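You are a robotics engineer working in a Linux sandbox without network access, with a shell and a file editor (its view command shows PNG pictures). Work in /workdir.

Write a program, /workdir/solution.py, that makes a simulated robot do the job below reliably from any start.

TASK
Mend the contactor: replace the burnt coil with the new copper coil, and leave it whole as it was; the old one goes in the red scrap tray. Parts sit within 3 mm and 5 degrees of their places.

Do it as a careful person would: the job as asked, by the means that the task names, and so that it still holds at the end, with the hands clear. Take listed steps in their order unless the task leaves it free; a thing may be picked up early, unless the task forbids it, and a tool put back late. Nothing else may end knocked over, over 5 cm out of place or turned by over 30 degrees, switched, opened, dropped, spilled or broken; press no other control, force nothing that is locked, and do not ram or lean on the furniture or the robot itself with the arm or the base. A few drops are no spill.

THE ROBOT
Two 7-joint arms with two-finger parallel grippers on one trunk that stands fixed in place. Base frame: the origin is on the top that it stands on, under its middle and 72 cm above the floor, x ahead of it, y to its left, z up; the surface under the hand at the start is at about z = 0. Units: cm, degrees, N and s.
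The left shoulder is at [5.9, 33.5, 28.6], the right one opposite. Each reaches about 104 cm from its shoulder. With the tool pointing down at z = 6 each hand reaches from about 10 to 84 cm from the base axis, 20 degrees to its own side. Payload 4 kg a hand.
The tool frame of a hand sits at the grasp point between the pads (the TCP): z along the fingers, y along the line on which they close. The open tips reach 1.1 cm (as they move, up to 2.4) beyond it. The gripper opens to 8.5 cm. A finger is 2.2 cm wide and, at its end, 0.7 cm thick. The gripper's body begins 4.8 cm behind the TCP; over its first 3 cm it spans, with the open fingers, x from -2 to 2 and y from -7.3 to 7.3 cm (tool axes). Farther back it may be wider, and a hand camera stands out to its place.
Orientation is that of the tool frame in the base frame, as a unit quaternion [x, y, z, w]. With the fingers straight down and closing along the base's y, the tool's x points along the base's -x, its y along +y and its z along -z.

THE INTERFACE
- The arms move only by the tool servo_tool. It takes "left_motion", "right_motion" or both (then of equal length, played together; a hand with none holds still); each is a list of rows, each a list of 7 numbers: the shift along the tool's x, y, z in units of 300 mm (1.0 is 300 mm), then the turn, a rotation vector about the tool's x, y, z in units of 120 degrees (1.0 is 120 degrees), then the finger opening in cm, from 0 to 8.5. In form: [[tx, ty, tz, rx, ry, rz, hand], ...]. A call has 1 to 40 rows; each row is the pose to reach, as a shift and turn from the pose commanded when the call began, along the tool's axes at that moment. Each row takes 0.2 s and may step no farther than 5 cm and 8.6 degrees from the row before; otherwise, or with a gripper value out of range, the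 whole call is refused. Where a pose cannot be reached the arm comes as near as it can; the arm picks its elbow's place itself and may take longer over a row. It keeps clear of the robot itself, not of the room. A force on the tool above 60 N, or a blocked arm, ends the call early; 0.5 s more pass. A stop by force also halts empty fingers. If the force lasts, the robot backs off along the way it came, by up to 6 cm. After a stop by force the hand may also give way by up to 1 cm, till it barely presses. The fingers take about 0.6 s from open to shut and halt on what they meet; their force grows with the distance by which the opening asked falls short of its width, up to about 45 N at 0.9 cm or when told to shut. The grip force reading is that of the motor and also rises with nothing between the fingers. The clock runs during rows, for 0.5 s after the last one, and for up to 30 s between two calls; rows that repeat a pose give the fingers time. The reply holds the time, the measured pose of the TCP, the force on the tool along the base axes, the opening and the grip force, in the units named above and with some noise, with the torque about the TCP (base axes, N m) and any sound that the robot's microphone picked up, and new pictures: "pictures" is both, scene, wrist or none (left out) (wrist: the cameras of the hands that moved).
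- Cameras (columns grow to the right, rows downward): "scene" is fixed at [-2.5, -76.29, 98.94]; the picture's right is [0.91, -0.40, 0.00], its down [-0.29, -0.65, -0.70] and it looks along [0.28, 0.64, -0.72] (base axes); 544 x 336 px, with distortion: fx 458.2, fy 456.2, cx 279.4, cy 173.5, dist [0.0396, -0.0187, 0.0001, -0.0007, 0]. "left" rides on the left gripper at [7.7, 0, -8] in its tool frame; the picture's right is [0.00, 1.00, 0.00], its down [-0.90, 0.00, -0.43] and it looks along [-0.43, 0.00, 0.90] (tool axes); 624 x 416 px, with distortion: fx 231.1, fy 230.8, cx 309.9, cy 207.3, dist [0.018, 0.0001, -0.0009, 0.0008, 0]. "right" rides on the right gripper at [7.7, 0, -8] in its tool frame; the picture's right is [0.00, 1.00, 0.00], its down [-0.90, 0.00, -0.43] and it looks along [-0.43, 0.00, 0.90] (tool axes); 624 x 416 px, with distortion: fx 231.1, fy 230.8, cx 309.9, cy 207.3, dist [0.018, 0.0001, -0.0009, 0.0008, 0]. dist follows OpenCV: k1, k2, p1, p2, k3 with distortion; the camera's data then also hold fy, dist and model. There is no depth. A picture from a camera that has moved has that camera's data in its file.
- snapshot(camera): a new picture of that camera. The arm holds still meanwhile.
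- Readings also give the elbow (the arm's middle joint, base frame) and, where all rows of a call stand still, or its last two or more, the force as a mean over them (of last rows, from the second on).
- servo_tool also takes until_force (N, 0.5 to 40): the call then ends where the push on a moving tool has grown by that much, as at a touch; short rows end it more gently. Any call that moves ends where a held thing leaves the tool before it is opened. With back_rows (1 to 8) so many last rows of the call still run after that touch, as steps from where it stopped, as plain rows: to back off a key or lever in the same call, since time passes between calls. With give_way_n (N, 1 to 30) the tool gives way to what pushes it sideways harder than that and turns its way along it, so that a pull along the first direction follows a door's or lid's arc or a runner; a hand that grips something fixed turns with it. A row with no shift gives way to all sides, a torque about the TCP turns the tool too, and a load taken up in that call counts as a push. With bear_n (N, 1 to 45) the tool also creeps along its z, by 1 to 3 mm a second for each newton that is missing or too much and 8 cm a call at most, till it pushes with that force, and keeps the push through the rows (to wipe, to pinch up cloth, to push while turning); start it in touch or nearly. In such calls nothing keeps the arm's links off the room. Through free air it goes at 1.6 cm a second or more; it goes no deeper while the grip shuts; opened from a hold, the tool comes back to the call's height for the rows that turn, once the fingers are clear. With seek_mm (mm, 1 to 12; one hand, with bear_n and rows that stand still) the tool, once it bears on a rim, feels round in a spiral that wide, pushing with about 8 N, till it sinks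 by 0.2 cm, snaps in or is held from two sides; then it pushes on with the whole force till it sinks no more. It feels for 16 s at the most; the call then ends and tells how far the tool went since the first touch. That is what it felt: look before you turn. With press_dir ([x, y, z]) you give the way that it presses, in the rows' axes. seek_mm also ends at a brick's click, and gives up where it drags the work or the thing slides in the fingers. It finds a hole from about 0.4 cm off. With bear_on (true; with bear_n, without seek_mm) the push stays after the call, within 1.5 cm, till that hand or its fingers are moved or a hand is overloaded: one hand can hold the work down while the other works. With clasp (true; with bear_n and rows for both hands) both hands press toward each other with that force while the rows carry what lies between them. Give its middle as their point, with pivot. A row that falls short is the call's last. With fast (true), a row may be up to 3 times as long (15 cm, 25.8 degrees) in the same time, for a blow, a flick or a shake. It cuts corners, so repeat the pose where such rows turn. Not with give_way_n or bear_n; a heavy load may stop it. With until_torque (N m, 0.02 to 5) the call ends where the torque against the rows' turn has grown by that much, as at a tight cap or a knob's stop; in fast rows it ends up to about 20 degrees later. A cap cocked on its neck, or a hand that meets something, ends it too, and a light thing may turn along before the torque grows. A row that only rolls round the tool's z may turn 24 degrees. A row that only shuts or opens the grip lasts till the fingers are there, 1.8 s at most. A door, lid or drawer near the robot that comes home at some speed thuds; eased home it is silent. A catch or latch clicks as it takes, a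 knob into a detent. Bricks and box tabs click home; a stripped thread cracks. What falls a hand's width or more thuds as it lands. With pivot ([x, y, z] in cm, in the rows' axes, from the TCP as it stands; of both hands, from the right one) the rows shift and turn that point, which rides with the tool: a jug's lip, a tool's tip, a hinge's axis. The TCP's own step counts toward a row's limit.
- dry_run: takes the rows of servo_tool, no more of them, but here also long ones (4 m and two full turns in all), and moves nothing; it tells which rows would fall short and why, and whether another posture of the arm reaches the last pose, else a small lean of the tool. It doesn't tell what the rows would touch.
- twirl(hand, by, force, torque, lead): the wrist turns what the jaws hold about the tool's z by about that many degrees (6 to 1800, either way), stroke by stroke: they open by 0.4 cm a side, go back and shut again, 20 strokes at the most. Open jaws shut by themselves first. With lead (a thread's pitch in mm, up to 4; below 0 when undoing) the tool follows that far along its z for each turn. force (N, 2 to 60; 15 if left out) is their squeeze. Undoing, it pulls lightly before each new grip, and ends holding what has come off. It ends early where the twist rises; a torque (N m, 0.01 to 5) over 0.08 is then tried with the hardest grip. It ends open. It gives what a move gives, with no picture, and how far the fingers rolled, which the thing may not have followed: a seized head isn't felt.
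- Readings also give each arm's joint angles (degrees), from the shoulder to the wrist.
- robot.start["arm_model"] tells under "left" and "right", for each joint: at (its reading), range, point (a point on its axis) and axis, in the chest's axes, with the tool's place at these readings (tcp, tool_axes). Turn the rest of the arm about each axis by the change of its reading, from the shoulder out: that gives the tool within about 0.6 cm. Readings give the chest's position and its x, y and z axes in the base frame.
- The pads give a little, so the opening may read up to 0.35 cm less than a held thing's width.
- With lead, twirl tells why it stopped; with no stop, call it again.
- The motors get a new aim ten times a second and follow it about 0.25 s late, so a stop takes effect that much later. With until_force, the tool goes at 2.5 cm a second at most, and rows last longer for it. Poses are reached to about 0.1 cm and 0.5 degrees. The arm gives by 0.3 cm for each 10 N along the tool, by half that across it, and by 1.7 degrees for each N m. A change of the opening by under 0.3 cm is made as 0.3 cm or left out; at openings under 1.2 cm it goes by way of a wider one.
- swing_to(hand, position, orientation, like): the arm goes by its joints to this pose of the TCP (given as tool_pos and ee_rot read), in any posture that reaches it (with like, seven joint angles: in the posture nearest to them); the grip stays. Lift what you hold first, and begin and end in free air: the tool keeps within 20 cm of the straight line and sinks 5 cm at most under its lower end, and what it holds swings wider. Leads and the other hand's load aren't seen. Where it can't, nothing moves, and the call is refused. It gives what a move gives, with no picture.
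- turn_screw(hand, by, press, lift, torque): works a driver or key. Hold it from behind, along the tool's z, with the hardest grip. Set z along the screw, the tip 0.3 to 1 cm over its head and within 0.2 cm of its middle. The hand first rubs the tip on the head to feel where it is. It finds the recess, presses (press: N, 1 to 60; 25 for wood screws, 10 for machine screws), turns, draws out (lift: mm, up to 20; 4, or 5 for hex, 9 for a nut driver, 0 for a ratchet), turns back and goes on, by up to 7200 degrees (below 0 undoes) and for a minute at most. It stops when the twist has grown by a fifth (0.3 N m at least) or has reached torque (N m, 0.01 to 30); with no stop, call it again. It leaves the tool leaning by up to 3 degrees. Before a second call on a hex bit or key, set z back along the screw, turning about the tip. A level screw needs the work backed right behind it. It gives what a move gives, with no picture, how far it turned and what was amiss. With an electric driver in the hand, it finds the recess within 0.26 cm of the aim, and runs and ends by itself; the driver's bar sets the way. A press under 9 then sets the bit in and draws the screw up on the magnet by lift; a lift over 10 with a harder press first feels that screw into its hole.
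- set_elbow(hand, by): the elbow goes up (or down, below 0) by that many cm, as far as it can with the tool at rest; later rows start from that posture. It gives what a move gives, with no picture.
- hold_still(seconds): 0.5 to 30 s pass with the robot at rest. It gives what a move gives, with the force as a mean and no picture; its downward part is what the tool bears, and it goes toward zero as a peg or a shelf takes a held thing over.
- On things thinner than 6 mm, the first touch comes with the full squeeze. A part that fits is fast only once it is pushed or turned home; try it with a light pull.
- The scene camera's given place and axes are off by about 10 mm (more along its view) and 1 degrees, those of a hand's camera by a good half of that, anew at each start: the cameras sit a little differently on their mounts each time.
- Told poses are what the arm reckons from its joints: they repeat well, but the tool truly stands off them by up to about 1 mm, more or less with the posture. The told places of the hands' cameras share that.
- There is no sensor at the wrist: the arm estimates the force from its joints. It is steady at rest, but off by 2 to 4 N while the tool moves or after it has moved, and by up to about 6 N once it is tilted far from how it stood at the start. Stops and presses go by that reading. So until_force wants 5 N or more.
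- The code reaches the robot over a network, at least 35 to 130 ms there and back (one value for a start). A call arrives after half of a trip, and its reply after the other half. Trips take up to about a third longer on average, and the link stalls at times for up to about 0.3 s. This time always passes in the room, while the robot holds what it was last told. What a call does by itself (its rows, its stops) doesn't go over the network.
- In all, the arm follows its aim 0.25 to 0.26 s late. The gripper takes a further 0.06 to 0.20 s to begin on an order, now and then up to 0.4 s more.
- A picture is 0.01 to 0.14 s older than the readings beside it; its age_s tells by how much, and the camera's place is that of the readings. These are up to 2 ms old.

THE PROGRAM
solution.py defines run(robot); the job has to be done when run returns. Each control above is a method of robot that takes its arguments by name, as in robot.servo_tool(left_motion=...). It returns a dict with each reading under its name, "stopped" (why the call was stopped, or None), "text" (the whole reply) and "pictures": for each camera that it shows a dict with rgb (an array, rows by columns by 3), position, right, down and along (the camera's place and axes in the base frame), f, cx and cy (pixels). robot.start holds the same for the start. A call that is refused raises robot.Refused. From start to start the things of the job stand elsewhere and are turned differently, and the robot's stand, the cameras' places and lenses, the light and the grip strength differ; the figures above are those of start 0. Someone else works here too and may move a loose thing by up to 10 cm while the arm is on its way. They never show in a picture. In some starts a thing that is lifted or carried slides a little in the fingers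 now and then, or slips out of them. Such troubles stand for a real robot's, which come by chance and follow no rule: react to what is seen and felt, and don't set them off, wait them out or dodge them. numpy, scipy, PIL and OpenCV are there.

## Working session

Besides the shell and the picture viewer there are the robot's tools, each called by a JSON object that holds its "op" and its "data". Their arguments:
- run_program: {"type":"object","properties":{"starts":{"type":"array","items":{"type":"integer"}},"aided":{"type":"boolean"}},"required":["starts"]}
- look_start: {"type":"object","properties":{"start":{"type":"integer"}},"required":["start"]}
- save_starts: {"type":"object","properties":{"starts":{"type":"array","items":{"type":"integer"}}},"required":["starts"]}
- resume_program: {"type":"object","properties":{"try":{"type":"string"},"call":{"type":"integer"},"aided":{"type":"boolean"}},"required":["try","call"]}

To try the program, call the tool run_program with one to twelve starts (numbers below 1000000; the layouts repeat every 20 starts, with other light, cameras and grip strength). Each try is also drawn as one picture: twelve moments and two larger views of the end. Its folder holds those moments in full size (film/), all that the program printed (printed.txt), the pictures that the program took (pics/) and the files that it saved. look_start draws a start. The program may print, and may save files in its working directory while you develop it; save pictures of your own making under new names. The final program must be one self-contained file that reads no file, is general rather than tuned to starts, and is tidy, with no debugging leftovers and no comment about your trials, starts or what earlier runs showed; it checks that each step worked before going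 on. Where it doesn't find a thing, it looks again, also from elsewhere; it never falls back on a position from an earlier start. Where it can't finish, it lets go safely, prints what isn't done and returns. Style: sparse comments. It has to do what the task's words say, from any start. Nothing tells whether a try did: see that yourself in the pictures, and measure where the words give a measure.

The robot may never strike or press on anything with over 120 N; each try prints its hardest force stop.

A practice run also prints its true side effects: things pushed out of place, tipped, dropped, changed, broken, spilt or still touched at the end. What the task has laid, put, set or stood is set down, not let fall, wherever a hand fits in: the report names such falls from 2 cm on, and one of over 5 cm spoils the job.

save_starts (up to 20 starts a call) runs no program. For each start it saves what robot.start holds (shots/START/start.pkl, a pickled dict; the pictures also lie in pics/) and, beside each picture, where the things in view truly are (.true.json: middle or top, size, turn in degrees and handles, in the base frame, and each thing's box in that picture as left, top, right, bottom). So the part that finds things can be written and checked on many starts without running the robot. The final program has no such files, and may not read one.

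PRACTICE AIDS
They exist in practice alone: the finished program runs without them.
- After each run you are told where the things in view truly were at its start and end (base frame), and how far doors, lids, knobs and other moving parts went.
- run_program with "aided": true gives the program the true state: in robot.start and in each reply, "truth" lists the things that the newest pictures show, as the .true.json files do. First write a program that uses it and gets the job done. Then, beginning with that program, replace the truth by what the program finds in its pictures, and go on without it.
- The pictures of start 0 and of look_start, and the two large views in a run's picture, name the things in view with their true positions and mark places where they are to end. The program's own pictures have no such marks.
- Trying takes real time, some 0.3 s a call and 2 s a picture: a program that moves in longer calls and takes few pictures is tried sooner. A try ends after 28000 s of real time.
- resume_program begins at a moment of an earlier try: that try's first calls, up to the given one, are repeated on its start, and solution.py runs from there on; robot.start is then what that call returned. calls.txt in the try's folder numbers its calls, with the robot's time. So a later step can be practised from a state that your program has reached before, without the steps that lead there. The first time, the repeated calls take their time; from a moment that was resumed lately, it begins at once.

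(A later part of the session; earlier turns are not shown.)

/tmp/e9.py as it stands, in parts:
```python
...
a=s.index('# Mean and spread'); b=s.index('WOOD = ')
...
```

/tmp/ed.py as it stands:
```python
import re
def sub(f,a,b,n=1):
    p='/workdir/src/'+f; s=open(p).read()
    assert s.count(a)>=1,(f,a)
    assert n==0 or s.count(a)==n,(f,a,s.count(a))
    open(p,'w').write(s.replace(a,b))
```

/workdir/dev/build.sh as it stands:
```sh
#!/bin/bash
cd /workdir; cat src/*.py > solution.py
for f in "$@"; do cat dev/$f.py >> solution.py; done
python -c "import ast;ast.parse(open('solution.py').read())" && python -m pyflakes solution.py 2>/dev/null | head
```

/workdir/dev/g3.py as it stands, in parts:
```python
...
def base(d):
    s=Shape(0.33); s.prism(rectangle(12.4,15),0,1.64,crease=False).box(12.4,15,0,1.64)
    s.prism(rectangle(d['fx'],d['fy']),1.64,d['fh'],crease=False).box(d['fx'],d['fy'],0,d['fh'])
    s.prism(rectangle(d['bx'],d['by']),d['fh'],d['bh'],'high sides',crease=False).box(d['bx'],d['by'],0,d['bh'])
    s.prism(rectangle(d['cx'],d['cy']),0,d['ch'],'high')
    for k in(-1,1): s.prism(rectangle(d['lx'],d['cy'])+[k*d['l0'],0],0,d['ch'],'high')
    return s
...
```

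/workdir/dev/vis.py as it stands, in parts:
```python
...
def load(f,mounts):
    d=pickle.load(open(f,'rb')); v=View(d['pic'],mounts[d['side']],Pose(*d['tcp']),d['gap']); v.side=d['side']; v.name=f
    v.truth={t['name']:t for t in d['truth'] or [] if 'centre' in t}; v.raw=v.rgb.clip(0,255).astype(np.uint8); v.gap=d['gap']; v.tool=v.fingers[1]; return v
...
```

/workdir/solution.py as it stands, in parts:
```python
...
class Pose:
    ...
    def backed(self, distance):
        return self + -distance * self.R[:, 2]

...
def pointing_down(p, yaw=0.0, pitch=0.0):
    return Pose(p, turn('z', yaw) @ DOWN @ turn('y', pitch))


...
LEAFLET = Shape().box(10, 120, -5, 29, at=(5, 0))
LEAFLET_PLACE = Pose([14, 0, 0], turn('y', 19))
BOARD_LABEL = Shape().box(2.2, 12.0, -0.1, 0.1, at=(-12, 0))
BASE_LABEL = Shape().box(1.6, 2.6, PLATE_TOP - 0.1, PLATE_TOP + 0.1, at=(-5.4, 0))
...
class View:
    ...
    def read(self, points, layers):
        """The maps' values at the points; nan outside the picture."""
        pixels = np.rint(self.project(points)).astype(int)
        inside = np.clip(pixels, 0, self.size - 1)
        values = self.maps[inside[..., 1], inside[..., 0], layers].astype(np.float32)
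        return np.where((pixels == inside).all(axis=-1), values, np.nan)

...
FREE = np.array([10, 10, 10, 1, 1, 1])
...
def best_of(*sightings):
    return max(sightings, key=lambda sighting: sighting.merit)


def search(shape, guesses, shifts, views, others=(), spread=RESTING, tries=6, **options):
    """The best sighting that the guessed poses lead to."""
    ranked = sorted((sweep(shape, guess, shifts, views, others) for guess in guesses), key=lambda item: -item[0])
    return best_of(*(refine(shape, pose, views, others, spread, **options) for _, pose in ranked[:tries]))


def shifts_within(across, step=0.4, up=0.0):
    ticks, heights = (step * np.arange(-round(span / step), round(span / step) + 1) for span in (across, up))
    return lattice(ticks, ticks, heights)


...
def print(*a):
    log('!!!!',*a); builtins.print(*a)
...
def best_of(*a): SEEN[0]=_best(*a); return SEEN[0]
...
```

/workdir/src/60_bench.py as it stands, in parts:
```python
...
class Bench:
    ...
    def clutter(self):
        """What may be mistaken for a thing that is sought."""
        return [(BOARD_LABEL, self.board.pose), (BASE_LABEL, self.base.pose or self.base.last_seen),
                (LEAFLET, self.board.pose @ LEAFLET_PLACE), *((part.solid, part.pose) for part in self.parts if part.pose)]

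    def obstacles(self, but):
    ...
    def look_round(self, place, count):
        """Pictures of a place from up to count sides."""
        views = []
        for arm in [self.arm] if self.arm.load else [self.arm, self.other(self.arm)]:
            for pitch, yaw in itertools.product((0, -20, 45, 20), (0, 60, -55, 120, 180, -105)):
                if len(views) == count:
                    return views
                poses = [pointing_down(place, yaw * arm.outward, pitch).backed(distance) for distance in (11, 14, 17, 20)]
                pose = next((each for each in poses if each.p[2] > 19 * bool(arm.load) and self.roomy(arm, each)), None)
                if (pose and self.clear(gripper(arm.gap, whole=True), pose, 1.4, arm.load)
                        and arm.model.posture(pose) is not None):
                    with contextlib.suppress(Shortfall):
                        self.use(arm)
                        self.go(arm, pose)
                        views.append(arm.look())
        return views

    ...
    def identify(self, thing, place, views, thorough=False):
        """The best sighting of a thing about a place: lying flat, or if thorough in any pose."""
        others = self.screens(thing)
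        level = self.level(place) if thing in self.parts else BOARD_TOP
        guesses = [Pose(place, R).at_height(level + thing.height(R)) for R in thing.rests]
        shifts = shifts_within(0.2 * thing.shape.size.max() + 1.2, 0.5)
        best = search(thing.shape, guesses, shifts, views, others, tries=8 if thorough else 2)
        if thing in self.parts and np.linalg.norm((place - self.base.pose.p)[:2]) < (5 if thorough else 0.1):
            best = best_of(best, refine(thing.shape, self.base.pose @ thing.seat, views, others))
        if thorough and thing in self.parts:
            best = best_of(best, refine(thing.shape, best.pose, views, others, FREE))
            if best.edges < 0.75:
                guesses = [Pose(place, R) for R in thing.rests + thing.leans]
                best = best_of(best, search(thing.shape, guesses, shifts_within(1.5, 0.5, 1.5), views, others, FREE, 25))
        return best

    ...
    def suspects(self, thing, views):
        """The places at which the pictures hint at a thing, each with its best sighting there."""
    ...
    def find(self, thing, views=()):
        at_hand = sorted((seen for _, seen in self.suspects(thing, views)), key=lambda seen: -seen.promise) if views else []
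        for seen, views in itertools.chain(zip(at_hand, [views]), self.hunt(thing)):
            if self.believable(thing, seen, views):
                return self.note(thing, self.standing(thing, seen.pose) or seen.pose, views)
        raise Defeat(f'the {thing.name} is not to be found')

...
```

```bash
cd /workdir; cat > /tmp/e.py <<'E'
exec(open('/tmp/ed.py').read())
sub('60_bench.py','''        return [(BOARD_LABEL, self.board.pose), (BASE_LABEL, self.base.pose or self.base.last_seen),
                (LEAFLET, self.board.pose @ LEAFLET_PLACE), *((part.solid, part.pose) for part in self.parts if part.pose)]
''','''        return [(BOARD_LABEL, self.board.pose), (LEAFLET, self.board.pose @ LEAFLET_PLACE),
                (BASE_LABEL, self.base.pose or self.base.last_seen),
                *((part.solid, part.pose) for part in self.parts if part.pose)]
''')
sub('60_bench.py','''                poses = [pointing_down(place, yaw * arm.outward, pitch).backed(distance) for distance in (11, 14, 17, 20)]
''','''                poses = map(pointing_down(place, yaw * arm.outward, pitch).backed, (11, 14, 17, 20))
''')
sub('60_bench.py','''                best = best_of(best, search(thing.shape, guesses, shifts_within(1.5, 0.5, 1.5), views, others, FREE, 25))
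''','''                shifts = shifts_within(1.5, 0.5, 1.5)
                best = best_of(best, search(thing.shape, guesses, shifts, views, others, FREE, tries=25))
''')
sub('60_bench.py','''        at_hand = sorted((seen for _, seen in self.suspects(thing, views)), key=lambda seen: -seen.promise) if views else []
''','''        suspects = self.suspects(thing, views) if views else []
        at_hand = sorted((seen for _, seen in suspects), key=lambda seen: -seen.promise)
''')
E
python3 /tmp/e.py; dev/build.sh; awk 'length>120{print FNR": "length}' solution.py; grep -n -E "open\(|pickle|truth|import os|#" solution.py; cat > /tmp/unused.py <<'E'
import ast,re,collections
s=open('/workdir/solution.py').read(); t=ast.parse(s)
names=set()
for n in ast.walk(t):
    if isinstance(n,(ast.FunctionDef,ast.ClassDef)): names.add(n.name)
    if isinstance(n,ast.Name) and isinstance(n.ctx,ast.Store): names.add(n.id)
    if isinstance(n,ast.Attribute) and isinstance(n.ctx,ast.Store): names.add(n.attr)
    if isinstance(n,ast.alias): names.add((n.asname or n.name))
w=collections.Counter(re.findall(r'\w+',s))
print([n for n in names if w[n]<2])
E
python3 /tmp/unused.py; wc -l solution.py; cp solution.py dev/final_v1.py
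```

```text
84:# ---------------------------------------------------------------- shapes of the things
87:# The colours that may show a tint; its mean and spread in log(red/green), log(green/blue), log(green), from the wood's.
269:# ---------------------------------------------------------------- pictures
421:# ---------------------------------------------------------------- finding things in pictures
423:# How far a fit may stray from its first guess: shifts in cm, turns in radians.
536:# ---------------------------------------------------------------- arm postures
685:# ---------------------------------------------------------------- moving an arm
818:# ---------------------------------------------------------------- the things of the job
904:# ---------------------------------------------------------------- knowing where everything is
974:    # ---- moving about
1027:    # ---- getting the bearings
1077:    # ---- keeping track
1239:# ---------------------------------------------------------------- choosing grips and places
1357:# ---------------------------------------------------------------- the job
1390:    # ---- taking a part
1448:    # ---- putting it down
1521:    # ---- the whole
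['__matmul__', '__call__', '__add__']
1589 solution.py
```

{"op": "run_program", "data": {"starts": [1000,1001,1002,1003,1004,1005,1006,1007,1008,1009,1010,1011]}}

```text
start 1000: the program ran to its end; ended at 422 s after 249 calls; force stops 0; side effects: none; picture: runs/027_start1000/film.png
truly, at the start (base frame, cm): new copper coil middle [34.7, 23.2, 2.5], turned 24.0 degrees; contactor head middle [35.3, 0.0, 8.0], turned -90.0 degrees; red scrap tray top [37.8, -25.0, 1.3], turned -90.0 degrees; red scrap tray middle [37.8, -25.0, 2.0], turned -90.0 degrees; contactor leaflet middle [62.1, -0.6, 13.3], turned -87.0 degrees; contactor base middle [35.3, 0.0, 3.3], turned -90.0 degrees; repair kit board middle [35.8, 0.0, 0.5], turned -90.0 degrees
truly, at the end (base frame, cm): contactor head middle [35.3, 0.0, 8.0], turned -90.0 degrees; burnt coil middle [37.7, -25.0, 2.9], turned -90.0 degrees; red scrap tray top [37.8, -25.0, 1.3], turned -90.0 degrees; red scrap tray middle [37.8, -25.0, 2.0], turned -90.0 degrees
Setback: the spring is not where it was.
Done: the new coil is in, the contactor is closed and the burnt coil is in the scrap tray.

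start 1001: the program ran to its end; ended at 416 s after 230 calls; force stops 0; side effects: none; picture: runs/027_start1001/film.png
truly, at the start (base frame, cm): new copper coil middle [27.4, 18.3, 2.5], turned -145.0 degrees; contactor head middle [35.3, 5.0, 8.0], turned -90.0 degrees; red scrap tray top [37.8, -20.0, 1.3], turned -90.0 degrees; red scrap tray middle [37.8, -20.0, 2.0], turned -90.0 degrees; contactor leaflet middle [62.3, 9.9, 13.3], turned -88.0 degrees; contactor base middle [35.3, 5.0, 3.3], turned -90.0 degrees; repair kit board middle [35.8, 5.0, 0.5], turned -90.0 degrees
truly, at the end (base frame, cm): contactor head middle [35.3, 5.0, 8.0], turned -90.0 degrees; burnt coil middle [37.8, -20.0, 2.9], turned -90.0 degrees; red scrap tray top [37.8, -20.0, 1.3], turned -90.0 degrees
Setback: the head is not where it was.
Done: the new coil is in, the contactor is closed and the burnt coil is in the scrap tray.

start 1002: the program ran to its end; ended at 369 s after 204 calls; force stops 0; side effects: none; picture: runs/027_start1002/film.png
truly, at the start (base frame, cm): new copper coil middle [22.5, 25.9, 2.5], turned 122.0 degrees; contactor head middle [25.3, 0.0, 8.0], turned -90.0 degrees; red scrap tray top [27.8, -25.0, 1.3], turned -90.0 degrees; contactor leaflet middle [51.4, 3.7, 13.3], turned -91.0 degrees; contactor base middle [25.3, 0.0, 3.3], turned -90.0 degrees; repair kit board middle [25.8, 0.0, 0.5], turned -90.0 degrees; red scrap tray middle [27.8, -25.0, 2.0], turned -90.0 degrees; spares board middle [32.2, -25.0, 70.5], turned -90.0 degrees; blue strap link middle [45.0, 18.5, 71.5], turned -90.0 degrees; fuses middle [33.0, -25.0, 71.7], turned 0.0 degrees; links middle [33.0,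 -17.2, 71.7], turned 0.0 degrees
truly, at the end (base frame, cm): return spring middle [25.3, 0.1, 7.2], turned -90.0 degrees; contactor head middle [25.3, 0.1, 8.0], turned -90.0 degrees; burnt coil middle [27.9, -24.9, 2.9], turned -90.0 degrees; red scrap tray top [27.8, -25.0, 1.3], turned -90.0 degrees; red scrap tray middle [27.8, -25.0, 2.0], turned -90.0 degrees
Done: the new coil is in, the contactor is closed and the burnt coil is in the scrap tray.

start 1003: the program ran to its end; ended at 336 s after 189 calls; force stops 0; side effects: none; picture: runs/027_start1003/film.png
truly, at the start (base frame, cm): new copper coil middle [27.2, 18.5, 2.5], turned -50.0 degrees; contactor head middle [30.3, 5.0, 8.0], turned -90.0 degrees; red scrap tray top [32.8, -20.0, 1.3], turned -90.0 degrees; red scrap tray middle [32.8, -20.0, 2.0], turned -90.0 degrees; contactor leaflet middle [57.3, -2.4, 13.3], turned -90.0 degrees; contactor base middle [30.3, 5.0, 3.3], turned -90.0 degrees; repair kit board middle [30.8, 5.0, 0.5], turned -90.0 degrees
truly, at the end (base frame, cm): contactor head middle [30.3, 5.0, 8.0], turned -90.0 degrees; burnt coil middle [32.9, -20.0, 2.9], turned -90.0 degrees; red scrap tray top [32.8, -20.0, 1.3], turned -90.0 degrees; red scrap tray middle [32.8, -20.0, 2.0], turned -90.0 degrees
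Done: the new coil is in, the contactor is closed and the burnt coil is in the scrap tray.

start 1004: the program ran to its end; ended at 346 s after 190 calls; force stops 0; side effects: none; picture: runs/027_start1004/film.png
truly, at the start (base frame, cm): new copper coil middle [29.6, 17.5, 2.5], turned -7.0 degrees; contactor head middle [30.3, 5.0, 8.0], turned -90.0 degrees; red scrap tray top [32.8, -20.0, 1.3], turned -90.0 degrees; contactor leaflet middle [56.6, 2.2, 13.3], turned -93.0 degrees; red scrap tray middle [32.8, -20.0, 2.0], turned -90.0 degrees; contactor base middle [30.3, 5.0, 3.3], turned -90.0 degrees; repair kit board middle [30.8, 5.0, 0.5], turned -90.0 degrees
truly, at the end (base frame, cm): contactor head middle [30.3, 5.0, 8.0], turned -90.0 degrees; burnt coil middle [32.9, -20.0, 2.9], turned -90.0 degrees; red scrap tray top [32.8, -20.0, 1.3], turned -90.0 degrees; red scrap tray middle [32.8, -20.0, 2.0], turned -90.0 degrees
Done: the new coil is in, the contactor is closed and the burnt coil is in the scrap tray.

start 1005: the program ran to its end; ended at 356 s after 191 calls; force stops 0; side effects: none; picture: runs/027_start1005/film.png
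truly, at the start (base frame, cm): new copper coil middle [35.0, 25.0, 2.5], turned -61.0 degrees; contactor head middle [35.3, 10.0, 8.0], turned -90.0 degrees; red scrap tray top [37.8, -15.0, 1.3], turned -90.0 degrees; contactor leaflet middle [60.6, 4.1, 13.3], turned -90.0 degrees; red scrap tray middle [37.8, -15.0, 2.0], turned -90.0 degrees; contactor base middle [35.3, 10.0, 3.3], turned -90.0 degrees; repair kit board middle [35.8, 10.0, 0.5], turned -90.0 degrees
truly, at the end (base frame, cm): contactor head middle [35.3, 10.1, 8.0], turned -90.0 degrees; burnt coil middle [37.9, -15.0, 2.9], turned -90.0 degrees; red scrap tray top [37.8, -15.0, 1.3], turned -90.0 degrees
Done: the new coil is in, the contactor is closed and the burnt coil is in the scrap tray.

start 1006: the program ran to its end; ended at 447 s after 263 calls; force stops 0; side effects: none; picture: runs/027_start1006/film.png
truly, at the start (base frame, cm): new copper coil middle [30.5, 21.2, 2.5], turned -52.0 degrees; contactor head middle [25.3, -5.0, 8.0], turned -90.0 degrees; red scrap tray top [27.8, -30.0, 1.3], turned -90.0 degrees; contactor leaflet middle [51.6, 2.6, 13.3], turned -90.0 degrees; red scrap tray middle [27.8, -30.0, 2.0], turned -90.0 degrees; contactor base middle [25.3, -5.0, 3.3], turned -90.0 degrees; repair kit board middle [25.8, -5.0, 0.5], turned -90.0 degrees
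truly, at the end (base frame, cm): contactor head middle [25.3, -5.0, 8.0], turned -90.0 degrees; burnt coil middle [27.8, -30.0, 2.9], turned -90.0 degrees; red scrap tray top [27.8, -30.0, 1.3], turned -90.0 degrees; red scrap tray middle [27.8, -30.0, 2.0], turned -90.0 degrees
Setback: the head slipped out of the fingers.
Done: the new coil is in, the contactor is closed and the burnt coil is in the scrap tray.

start 1007: the program ran to its end; ended at 334 s after 185 calls; force stops 0; side effects: none; picture: runs/027_start1007/film.png
truly, at the start (base frame, cm): new copper coil middle [30.4, 30.9, 2.5], turned 139.0 degrees; contactor head middle [30.3, 10.0, 8.0], turned -90.0 degrees; red scrap tray top [32.8, -15.0, 1.3], turned -90.0 degrees; contactor leaflet middle [55.9, 0.0, 13.3], turned -90.0 degrees; red scrap tray middle [32.8, -15.0, 2.0], turned -90.0 degrees; contactor base middle [30.3, 10.0, 3.3], turned -90.0 degrees; repair kit board middle [30.8, 10.0, 0.5], turned -90.0 degrees
truly, at the end (base frame, cm): contactor head middle [30.3, 10.0, 8.0], turned -90.0 degrees; burnt coil middle [32.9, -15.0, 2.9], turned -90.0 degrees; red scrap tray top [32.8, -15.0, 1.3], turned -90.0 degrees
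Done: the new coil is in, the contactor is closed and the burnt coil is in the scrap tray.

start 1008: the program ran to its end; ended at 427 s after 246 calls; force stops 0; side effects: none; picture: runs/027_start1008/film.png
truly, at the start (base frame, cm): new copper coil middle [37.1, 22.9, 2.5], turned -165.0 degrees; contactor head middle [30.3, 0.0, 8.0], turned -90.0 degrees; red scrap tray top [32.8, -25.0, 1.3], turned -90.0 degrees; contactor leaflet middle [55.9, -10.5, 13.3], turned -89.0 degrees; contactor base middle [30.3, 0.0, 3.3], turned -90.0 degrees; repair kit board middle [30.8, 0.0, 0.5], turned -90.0 degrees; red scrap tray middle [32.8, -25.0, 2.0], turned -90.0 degrees
truly, at the end (base frame, cm): contactor head middle [30.3, 0.0, 8.0], turned -90.0 degrees; burnt coil middle [32.9, -24.9, 2.9], turned -90.0 degrees; red scrap tray top [32.8, -25.0, 1.3], turned -90.0 degrees; red scrap tray middle [32.8, -25.0, 2.0], turned -90.0 degrees
Setback: the new coil is not where it was.
Done: the new coil is in, the contactor is closed and the burnt coil is in the scrap tray.

start 1009: the program ran to its end; ended at 354 s after 192 calls; force stops 0; side effects: none; picture: runs/027_start1009/film.png
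truly, at the start (base frame, cm): new copper coil middle [30.1, 30.2, 2.5], turned -23.0 degrees; contactor head middle [30.3, 5.0, 8.0], turned -90.0 degrees; red scrap tray top [32.8, -20.0, 1.3], turned -90.0 degrees; contactor leaflet middle [56.8, -1.0, 13.3], turned -94.0 degrees; red scrap tray middle [32.8, -20.0, 2.0], turned -90.0 degrees; contactor base middle [30.3, 5.0, 3.3], turned -90.0 degrees; repair kit board middle [30.8, 5.0, 0.5], turned -90.0 degrees
truly, at the end (base frame, cm): contactor head middle [30.3, 5.0, 8.0], turned -90.0 degrees; burnt coil middle [32.9, -20.0, 2.9], turned -90.0 degrees; red scrap tray top [32.8, -20.0, 1.3], turned -90.0 degrees; red scrap tray middle [32.8, -20.0, 2.0], turned -90.0 degrees
Done: the new coil is in, the contactor is closed and the burnt coil is in the scrap tray.

start 1010: the program ran to its end; ended at 569 s after 303 calls; force stops 0; side effects: none; picture: runs/027_start1010/film.png
truly, at the start (base frame, cm): new copper coil middle [43.8, 40.4, 2.5], turned 15.0 degrees; contactor head middle [35.3, 15.0, 8.0], turned -90.0 degrees; red scrap tray top [37.8, -10.0, 1.3], turned -90.0 degrees; red scrap tray middle [37.8, -10.0, 2.0], turned -90.0 degrees; contactor base middle [35.3, 15.0, 3.3], turned -90.0 degrees; contactor leaflet middle [61.3, 18.7, 13.3], turned -91.0 degrees; repair kit board middle [35.8, 15.0, 0.5], turned -90.0 degrees
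truly, at the end (base frame, cm): contactor head middle [35.3, 15.1, 8.0], turned -90.0 degrees; burnt coil middle [37.9, -10.0, 2.9], turned -90.0 degrees; red scrap tray top [37.8, -10.0, 1.3], turned -90.0 degrees
Setback: the head is not where it was.
Setback: the head slipped out of the fingers.
Done: the new coil is in, the contactor is closed and the burnt coil is in the scrap tray.

start 1011: the program ran to its end; ended at 584 s after 313 calls; force stops 0; side effects: none; picture: runs/027_start1011/film.png
truly, at the start (base frame, cm): new copper coil middle [30.6, 35.0, 2.5], turned 131.0 degrees; contactor head middle [35.3, 15.0, 8.0], turned -90.0 degrees; red scrap tray top [37.8, -10.0, 1.3], turned -90.0 degrees; red scrap tray middle [37.8, -10.0, 2.0], turned -90.0 degrees; contactor base middle [35.3, 15.0, 3.3], turned -90.0 degrees; repair kit board middle [35.8, 15.0, 0.5], turned -90.0 degrees; contactor leaflet middle [62.2, 11.6, 13.3], turned -93.0 degrees; spares board middle [42.2, -10.0, 70.5], turned -90.0 degrees
truly, at the end (base frame, cm): new copper coil middle [35.3, 15.1, 5.0], turned -90.0 degrees; return spring middle [35.3, 15.0, 7.2], turned -89.0 degrees; contactor head middle [35.3, 15.0, 8.0], turned -89.0 degrees; burnt coil middle [37.9, -9.9, 2.9], turned -90.0 degrees; red scrap tray top [37.8, -10.0, 1.3], turned -90.0 degrees
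Setback: the head slipped out of the fingers.
Setback: the new coil slipped out of the fingers.
Done: the new coil is in, the contactor is closed and the burnt coil is in the scrap tray.
```

View /workdir/runs/027_start1011/film.png

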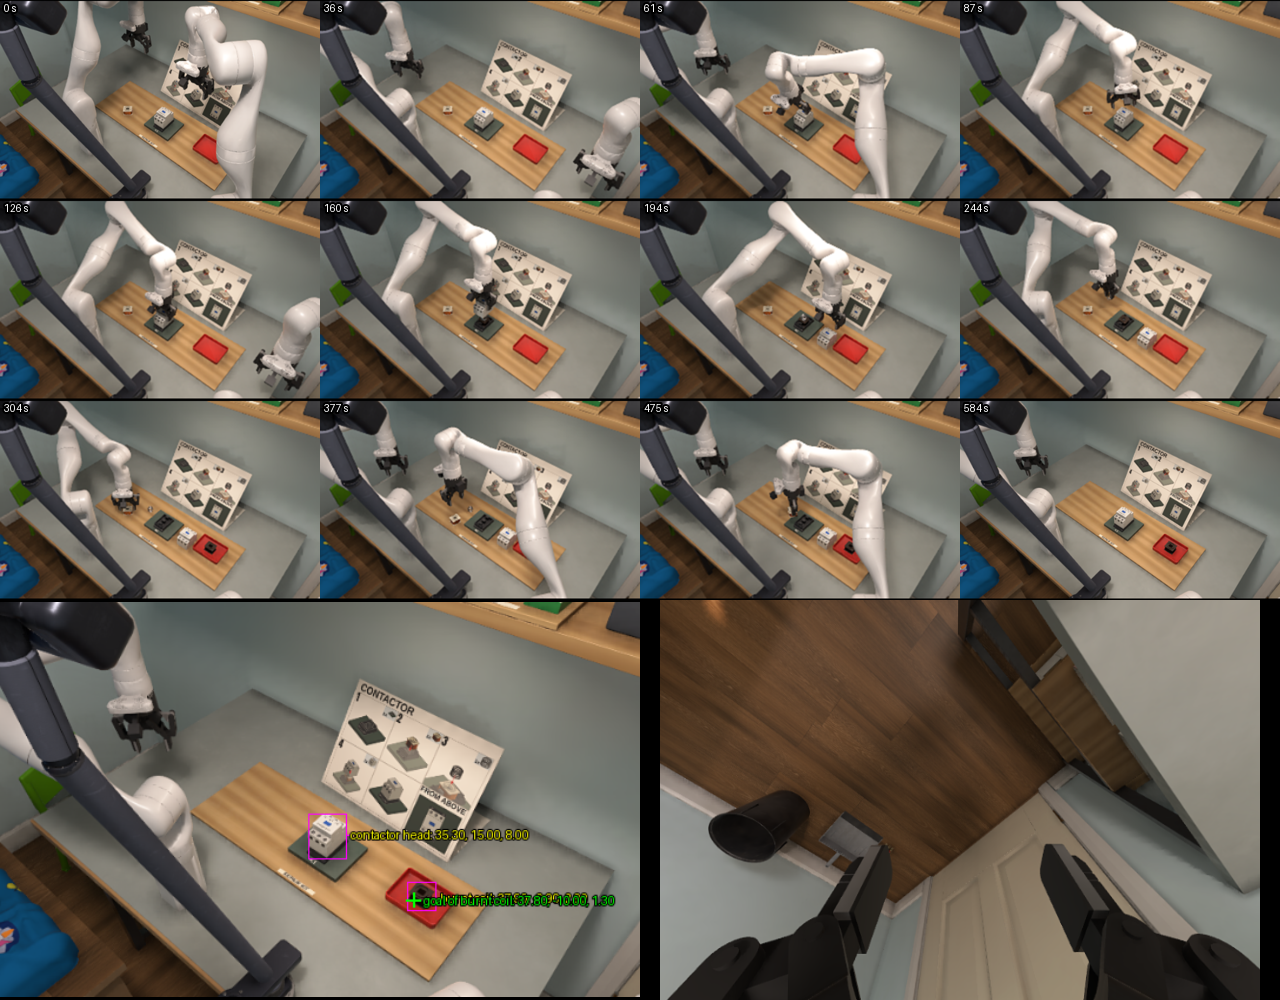

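View /workdir/runs/027_start1010/film.png

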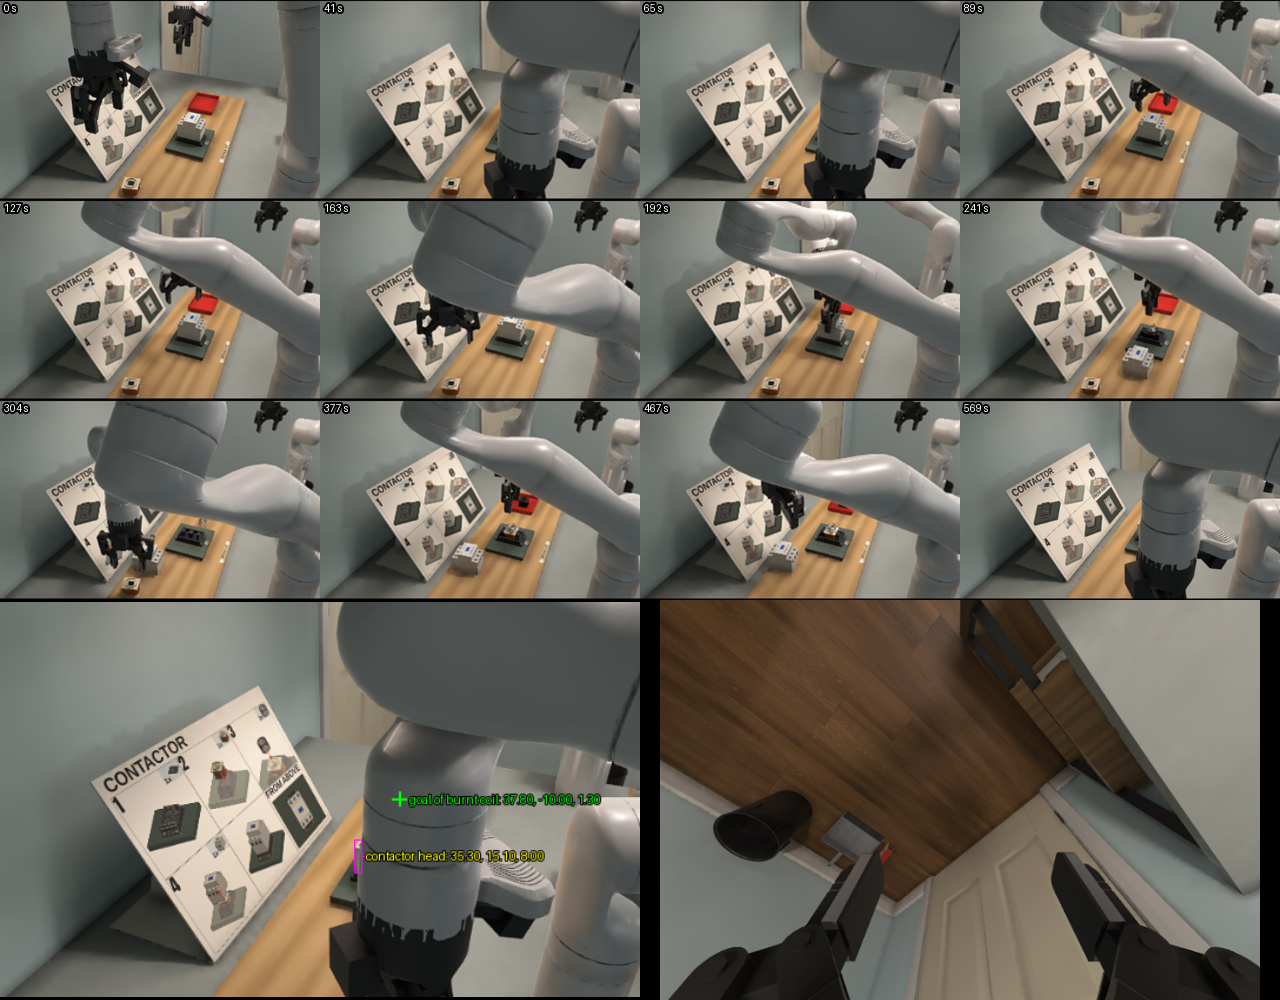

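```bash
cd /workdir; cmp solution.py dev/final_v1.py && echo same; cat runs/027*/printed.txt | sort | uniq -c; ls runs/027_start1011 ; ls runs/027_start1011/pics | head -5; ls runs/027_start1011/pics | tail -4; tail -5 runs/027_start1011/calls.txt
```

```text
same
     12 Done: the new coil is in, the contactor is closed and the burnt coil is in the scrap tray.
      2 Setback: the head is not where it was.
      3 Setback: the head slipped out of the fingers.
      1 Setback: the new coil is not where it was.
      1 Setback: the new coil slipped out of the fingers.
      1 Setback: the spring is not where it was.
calls.txt
film
film.png
pics
printed.txt
solution.py
000_left.json
000_left.png
000_right.json
000_right.png
000_scene.json
348_right.json
348_right.png
351_right.json
351_right.png
309 576.1 s snapshot
310 579.2 s swing_to
311 580.7 s swing_to
312 583.0 s swing_to
313 584.4 s swing_to
```

```bash
cd /workdir; cat > dev/verify.py <<'E'
import sys,glob,json,cv2,numpy as np
C={}
for f in glob.glob('shots/*/pics/*true.json'):
    for x in json.load(open(f))['things']:
        if x['name']=='contactor base': C[int(f.split('/')[1])%20]=np.array(x['centre'][:2])
tiles=[]
for d in sorted(glob.glob('runs/%s_start*'%sys.argv[1])):
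    n=int(d.split('start')[1]); c=C[n%20]; hit=[]
    for f in sorted(glob.glob(d+'/pics/*_[lr]*.json')):
        if 'true' in f: continue
        j=json.load(open(f)); r,dn,al=(np.array(j[k]) for k in('right','down','along'))
        x=-0.9*dn-0.43*al; z=-0.43*dn+0.9*al; tool=np.array(j['position'])-7.7*x+8*z
        if np.linalg.norm(tool[:2]-c)<0.9 and 15.3<tool[2]<17.2 and z[2]<-0.98: hit.append((f,j,tool))
    row=[]
    pick=[]
    for f,j,tool in hit:
        im=cv2.imread(f[:-5]+'.png'); R=np.array([j['right'],j['down'],j['along']]); q=R@(np.r_[c,7.5]-j['position']); u,v=int(j['cx']+j['f']*q[0]/q[2]),int(j['cy']+j['f']*q[1]/q[2])
        t=cv2.getRectSubPix(im,(150,150),(u,v)).astype(float); b,g,r=t[40:110,40:110].transpose(2,0,1)
        pick.append((((b>1.35*r)&(b>60)).sum(),((r>1.6*b)&(r>1.35*g)&(r>40)).sum(),t.astype(np.uint8),f))
    last=pick[-1]; op=[p for p in pick if p[0]<40][-1]
    for p in (op,last):
        t=cv2.resize(p[2],(240,240),interpolation=cv2.INTER_CUBIC); cv2.putText(t,'%d %s'%(n,p[3].split('/')[-1][:5]),(3,14),0,.45,(0,255,255),1); tiles.append(t)
while len(tiles)%6: tiles.append(0*tiles[0])
cv2.imwrite('v/a.png',np.vstack([np.hstack(tiles[i:i+6]) for i in range(0,len(tiles),6)]))
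E
python3 dev/verify.py 027
```

```text
(no output)
```

View /workdir/v/a.png

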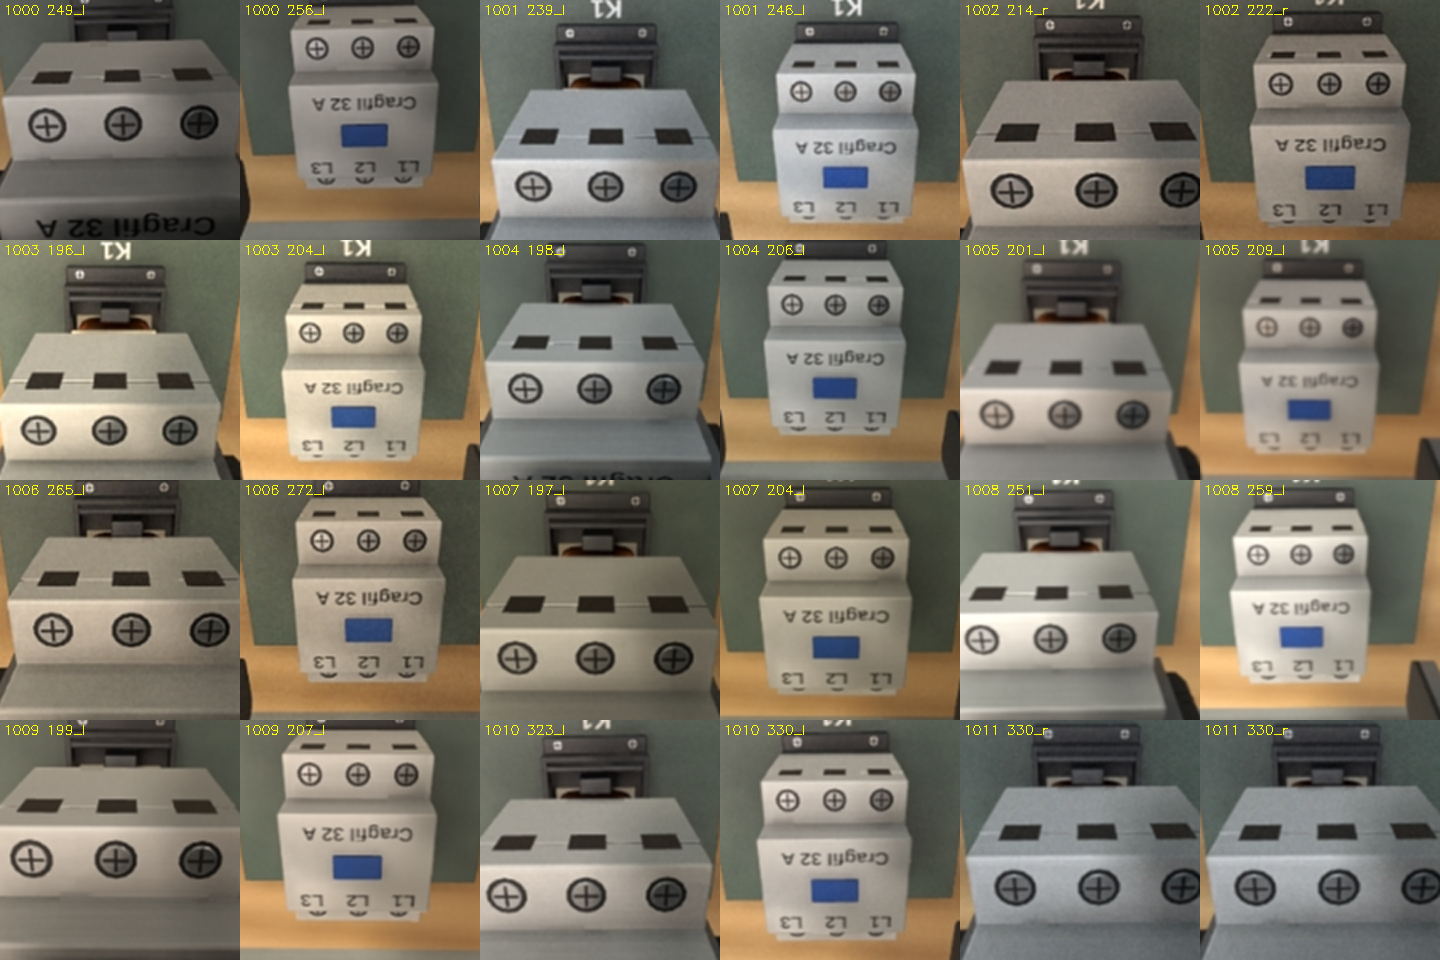

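```bash
cd /workdir; cat > /tmp/e.py <<'E'
s=open('dev/verify.py').read()
s=s.replace("15.3<tool[2]<17.2","15.3<tool[2]<18.5")
s=s.replace("b,g,r=t[40:110,40:110].transpose(2,0,1)","b,g,r=im[v-40:,u-45:u+45].astype(float).transpose(2,0,1)").replace("(b>1.35*r)&(b>60)","(b>1.9*r)&(b>1.4*g)&(b>25)")
s=s.replace("t=cv2.getRectSubPix(im,(150,150),(u,v))","t=cv2.getRectSubPix(im,(130,130),(u,v))")
open('dev/verify.py','w').write(s)
E
python3 /tmp/e.py; python3 dev/verify.py 027
```

```text
(no output)
```

View /workdir/v/a.png

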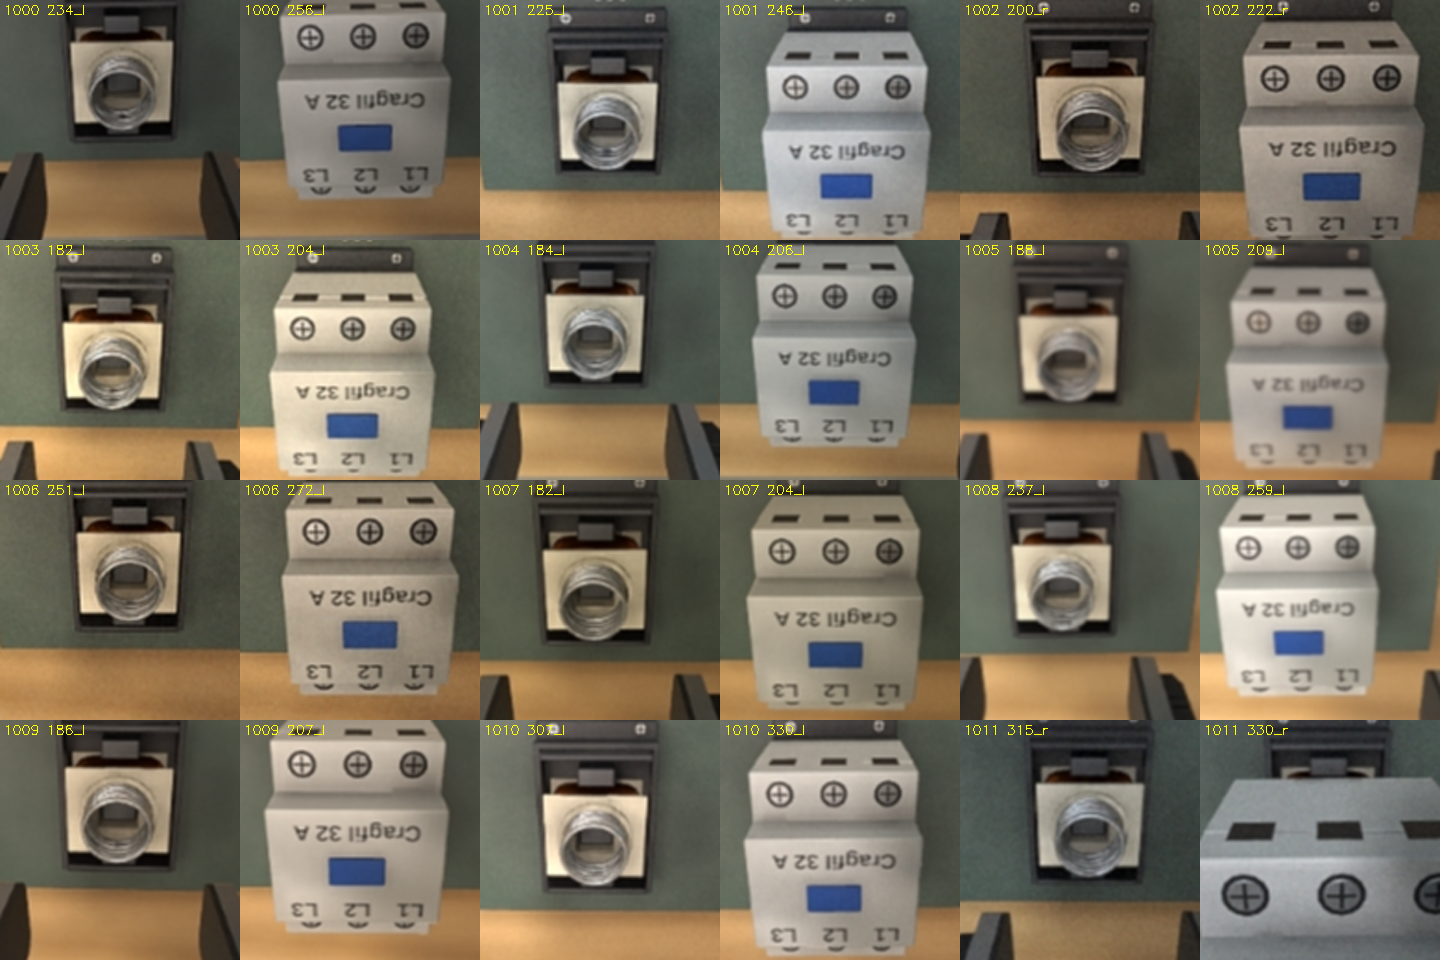

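```bash
cd /workdir; tail -28 runs/027_start1011/calls.txt | tr '\n' ';'; echo; python3 - <<'E'
import glob,cv2,json,numpy as np
fs=sorted(glob.glob('/workdir/runs/027_start1011/pics/*_right.png'))[-8:]
T=[]
for f in fs:
    j=json.load(open(f[:-4]+'.json')); r,dn,al=(np.array(j[k]) for k in('right','down','along')); x=-0.9*dn-0.43*al; z=-0.43*dn+0.9*al
    print(f[-13:],(np.array(j['position'])-7.7*x+8*z).round(2),z.round(2))
    im=cv2.imread(f)[40:360,150:470].copy(); cv2.putText(im,f[-13:-4],(3,14),0,.45,(0,255,255),1); T.append(im)
cv2.imwrite('/workdir/v/a.png',np.vstack([np.hstack(T[:4]),np.hstack(T[4:])]))
E
```

```text
286 542.9 s servo_tool;287 543.1 s snapshot;288 545.5 s swing_to;289 545.6 s snapshot;290 548.9 s servo_tool;291 549.0 s snapshot;292 550.4 s servo_tool;293 554.9 s servo_tool;294 556.9 s servo_tool;295 560.3 s servo_tool;296 560.5 s snapshot;297 561.8 s servo_tool;298 562.9 s swing_to;299 563.0 s snapshot;300 565.5 s swing_to;301 566.8 s swing_to;302 567.8 s servo_tool;303 568.0 s snapshot;304 570.1 s swing_to;305 571.9 s swing_to;306 572.1 s snapshot;307 574.7 s swing_to;308 576.0 s swing_to;309 576.1 s snapshot;310 579.2 s swing_to;311 580.7 s swing_to;312 583.0 s swing_to;313 584.4 s swing_to;
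328_right.png [34.83  0.73 16.19] [-0. -0. -1.]
330_right.png [35.39 15.   16.24] [-0.01  0.   -1.  ]
332_right.png [35.37 15.03 11.19] [-0.01  0.   -1.  ]
338_right.png [35.44 14.99 13.8 ] [-0.01  0.01 -1.  ]
341_right.png [35.39 15.03 14.9 ] [-0. -0. -1.]
345_right.png [ 37.88 -10.06  11.91] [-0. -0. -1.]
348_right.png [35.31 15.03 18.94] [-0. -0. -1.]
351_right.png [ 37.85 -10.    13.92] [-0. -0. -1.]
```

View /workdir/v/a.png

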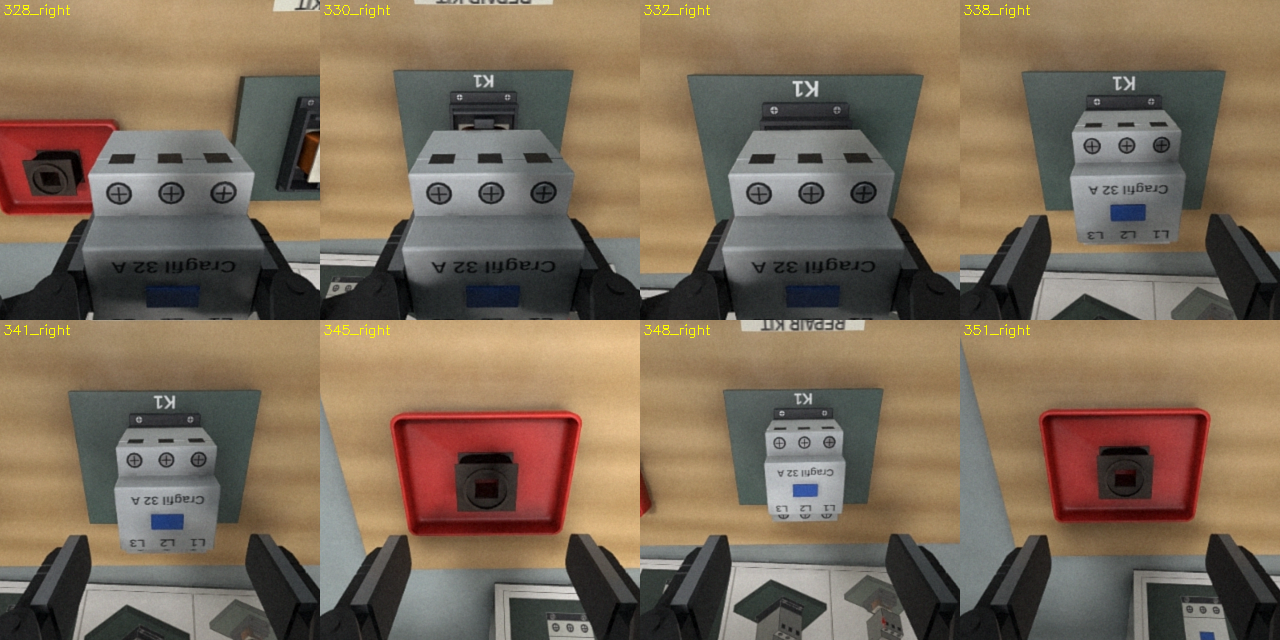

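```bash
cd /workdir; grep -h "until_force': 40" runs/018*/log.txt runs/02[2-6]*/log.txt | sed -E "s/^t=[0-9]* cpu=[0-9]* //; s/servo \{[^}]*\} p \[[^]]* ([0-9.]+) *\] ypr \[[^]]*\] err \[[^]]* (-?[0-9.]+) *\] F \[[^,]*,[^,]*, ([^]]*)\] gap ([0-9.]*) elb [0-9.]*/z \1 err \2 Fz \3 gap \4/; s/stopped in row ([0-9]*).*/STOP r\1/" | awk '{k=($0~/snap/)?"snap":"nosnap"; s=($0~/STOP/)?"stop":"full"; c[k" "s]++; if(s=="full"||k=="nosnap"||$3<8.9) print} END{for(x in c) print x, c[x]}' | cut -c1-140
```

```text
l z 8.91 err 1.6 Fz 33.9 gap 5.6 ['heard: snap']
r z 9.3 err 2. Fz 33.8 gap 5.6 ['heard: snap']
snap stop 41
snap full 2
```

```bash
cd /workdir; for f in runs/018*/log.txt runs/02[2-6]*/log.txt; do n=$(grep -n "until_force': 40" $f | grep -v stopped | cut -d: -f1); [ -n "$n" ] && { echo $f; sed -n "$((n-1)),$((n+8))p" $f | grep -v -E "LOOK|letters" | sed "s/cpu=[0-9]* //; s/ elb [0-9.]*//; s/  */ /g" | cut -c1-170; }; done; f=runs/026_start319/log.txt; n=$(grep -n "until_force': 40" $f | cut -d: -f1); sed -n "$((n-1)),$((n+4))p" $f | sed "s/cpu=[0-9]* //; s/ elb [0-9.]*//; s/  */ /g" | cut -c1-400
```

```text
runs/024_start300/log.txt
 TRUTH contactor head [35.3, 0.1, 9.5] -90.0 0
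t=432 l servo {'until_force': 40} p [35.44 0.07 8.91] ypr [0.2 0.2 0.1] err [-0.04 -0.04 1.6 ] F [-3.8, 8.7, 33.9] gap 5.6 ['heard: snap']
 TRUTH contactor head [35.3, 0.0, 8.0] -90.0 0
t=434 l servo p [35.44 0.07 8.91] ypr [0.2 0.2 0.1] err [-0.04 -0.04 1.6 ] F [-0.2, 0.9, 1.9] gap 7.44 
t=437 l servo {'until_force': 15} p [35.49 0.09 13.8 ] ypr [0.2 0.2 0.1] err [-0.03 -0.02 -0.01] F [-1.8, -0.3, -0.4] gap 7.44 
 confirm head True e0.90 c0.94 L855 [35.41 0.16 7.98] ypr [ 0.5 0.3 -0. ] d [ 0.11 0.16 -0.02]
 inspect head e0.91 c0.94 L854 [35.42 0.17 7.97] [0.6 0.1 0.1]
== REVIEW
t=439 l servo p [35.52 0.02 14.32] ypr [0.2 0.2 0.1] err [ 0. -0.09 0.01] F [-1.9, 1.5, 0.3] gap 7.44 
runs/025_start312/log.txt
 TRUTH contactor head [25.3, 15.0, 9.5] -90.0 0
t=370 r servo {'until_force': 40} p [25.28 15.06 9.3 ] ypr [-0.3 -0.3 0.1] err [-0.03 0.03 2. ] F [-2.2, -10.0, 33.8] gap 5.6 ['heard: snap']
 TRUTH contactor head [25.3, 15.0, 8.0] -90.0 0
t=373 r servo p [25.28 15.06 9.31] ypr [-0.3 -0.3 0.1] err [-0.03 0.03 2.01] F [-0.8, 0.2, -1.6] gap 7.44 
t=376 r servo {'until_force': 15} p [25.33 15. 13.79] ypr [-0.3 -0.3 0.2] err [ 0.02 -0.01 -0.01] F [0.8, 0.2, -2.7] gap 7.44 
 confirm head True e0.83 c0.93 L902 [25.3 15.07 7.96] ypr [-0.4 -0.1 0.2] d [-0. 0.07 -0.04]
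 inspect head e0.86 c0.93 L900 [25.31 15.07 7.95] [-0.4 -0.3 0.1]
== REVIEW
t=378 r servo p [25.31 15.02 14.29] ypr [-0.3 -0.3 0.2] err [ 0. 0.01 -0.01] F [0.6, -0.4, -2.5] gap 7.44 
 TRUTH contactor head [25.3, 5.0, 9.6] -90.0 0
t=305 l servo {'until_force': 40} p [25.18 5. 9.32] ypr [-0.5 -0.3 0. ] err [-0.05 0. 1.96] F [0.4, -0.4, -2.5] gap 5.6 ['heard: snap', "stopped in row 17 (left hand): the force on the tool changed by as much as was asked; the commanded pose now lies on the row's line, as far along as the tool got"]
 TRUTH contactor head [25.3, 5.0, 8.0] -90.0 0
t=307 l servo p [25.18 5. 9.32] ypr [-0.5 -0.3 0.1] err [0. 0. 0.] F [1.1, 0.0, 0.1] gap 7.46 
t=310 l servo {'until_force': 15} p [25.18 5.02 15.82] ypr [-0.5 -0.3 0. ] err [0.04 0.02 0. ] F [-1.1, 0.3, -0.7] gap 7.46 
 LOOK 42 left
```

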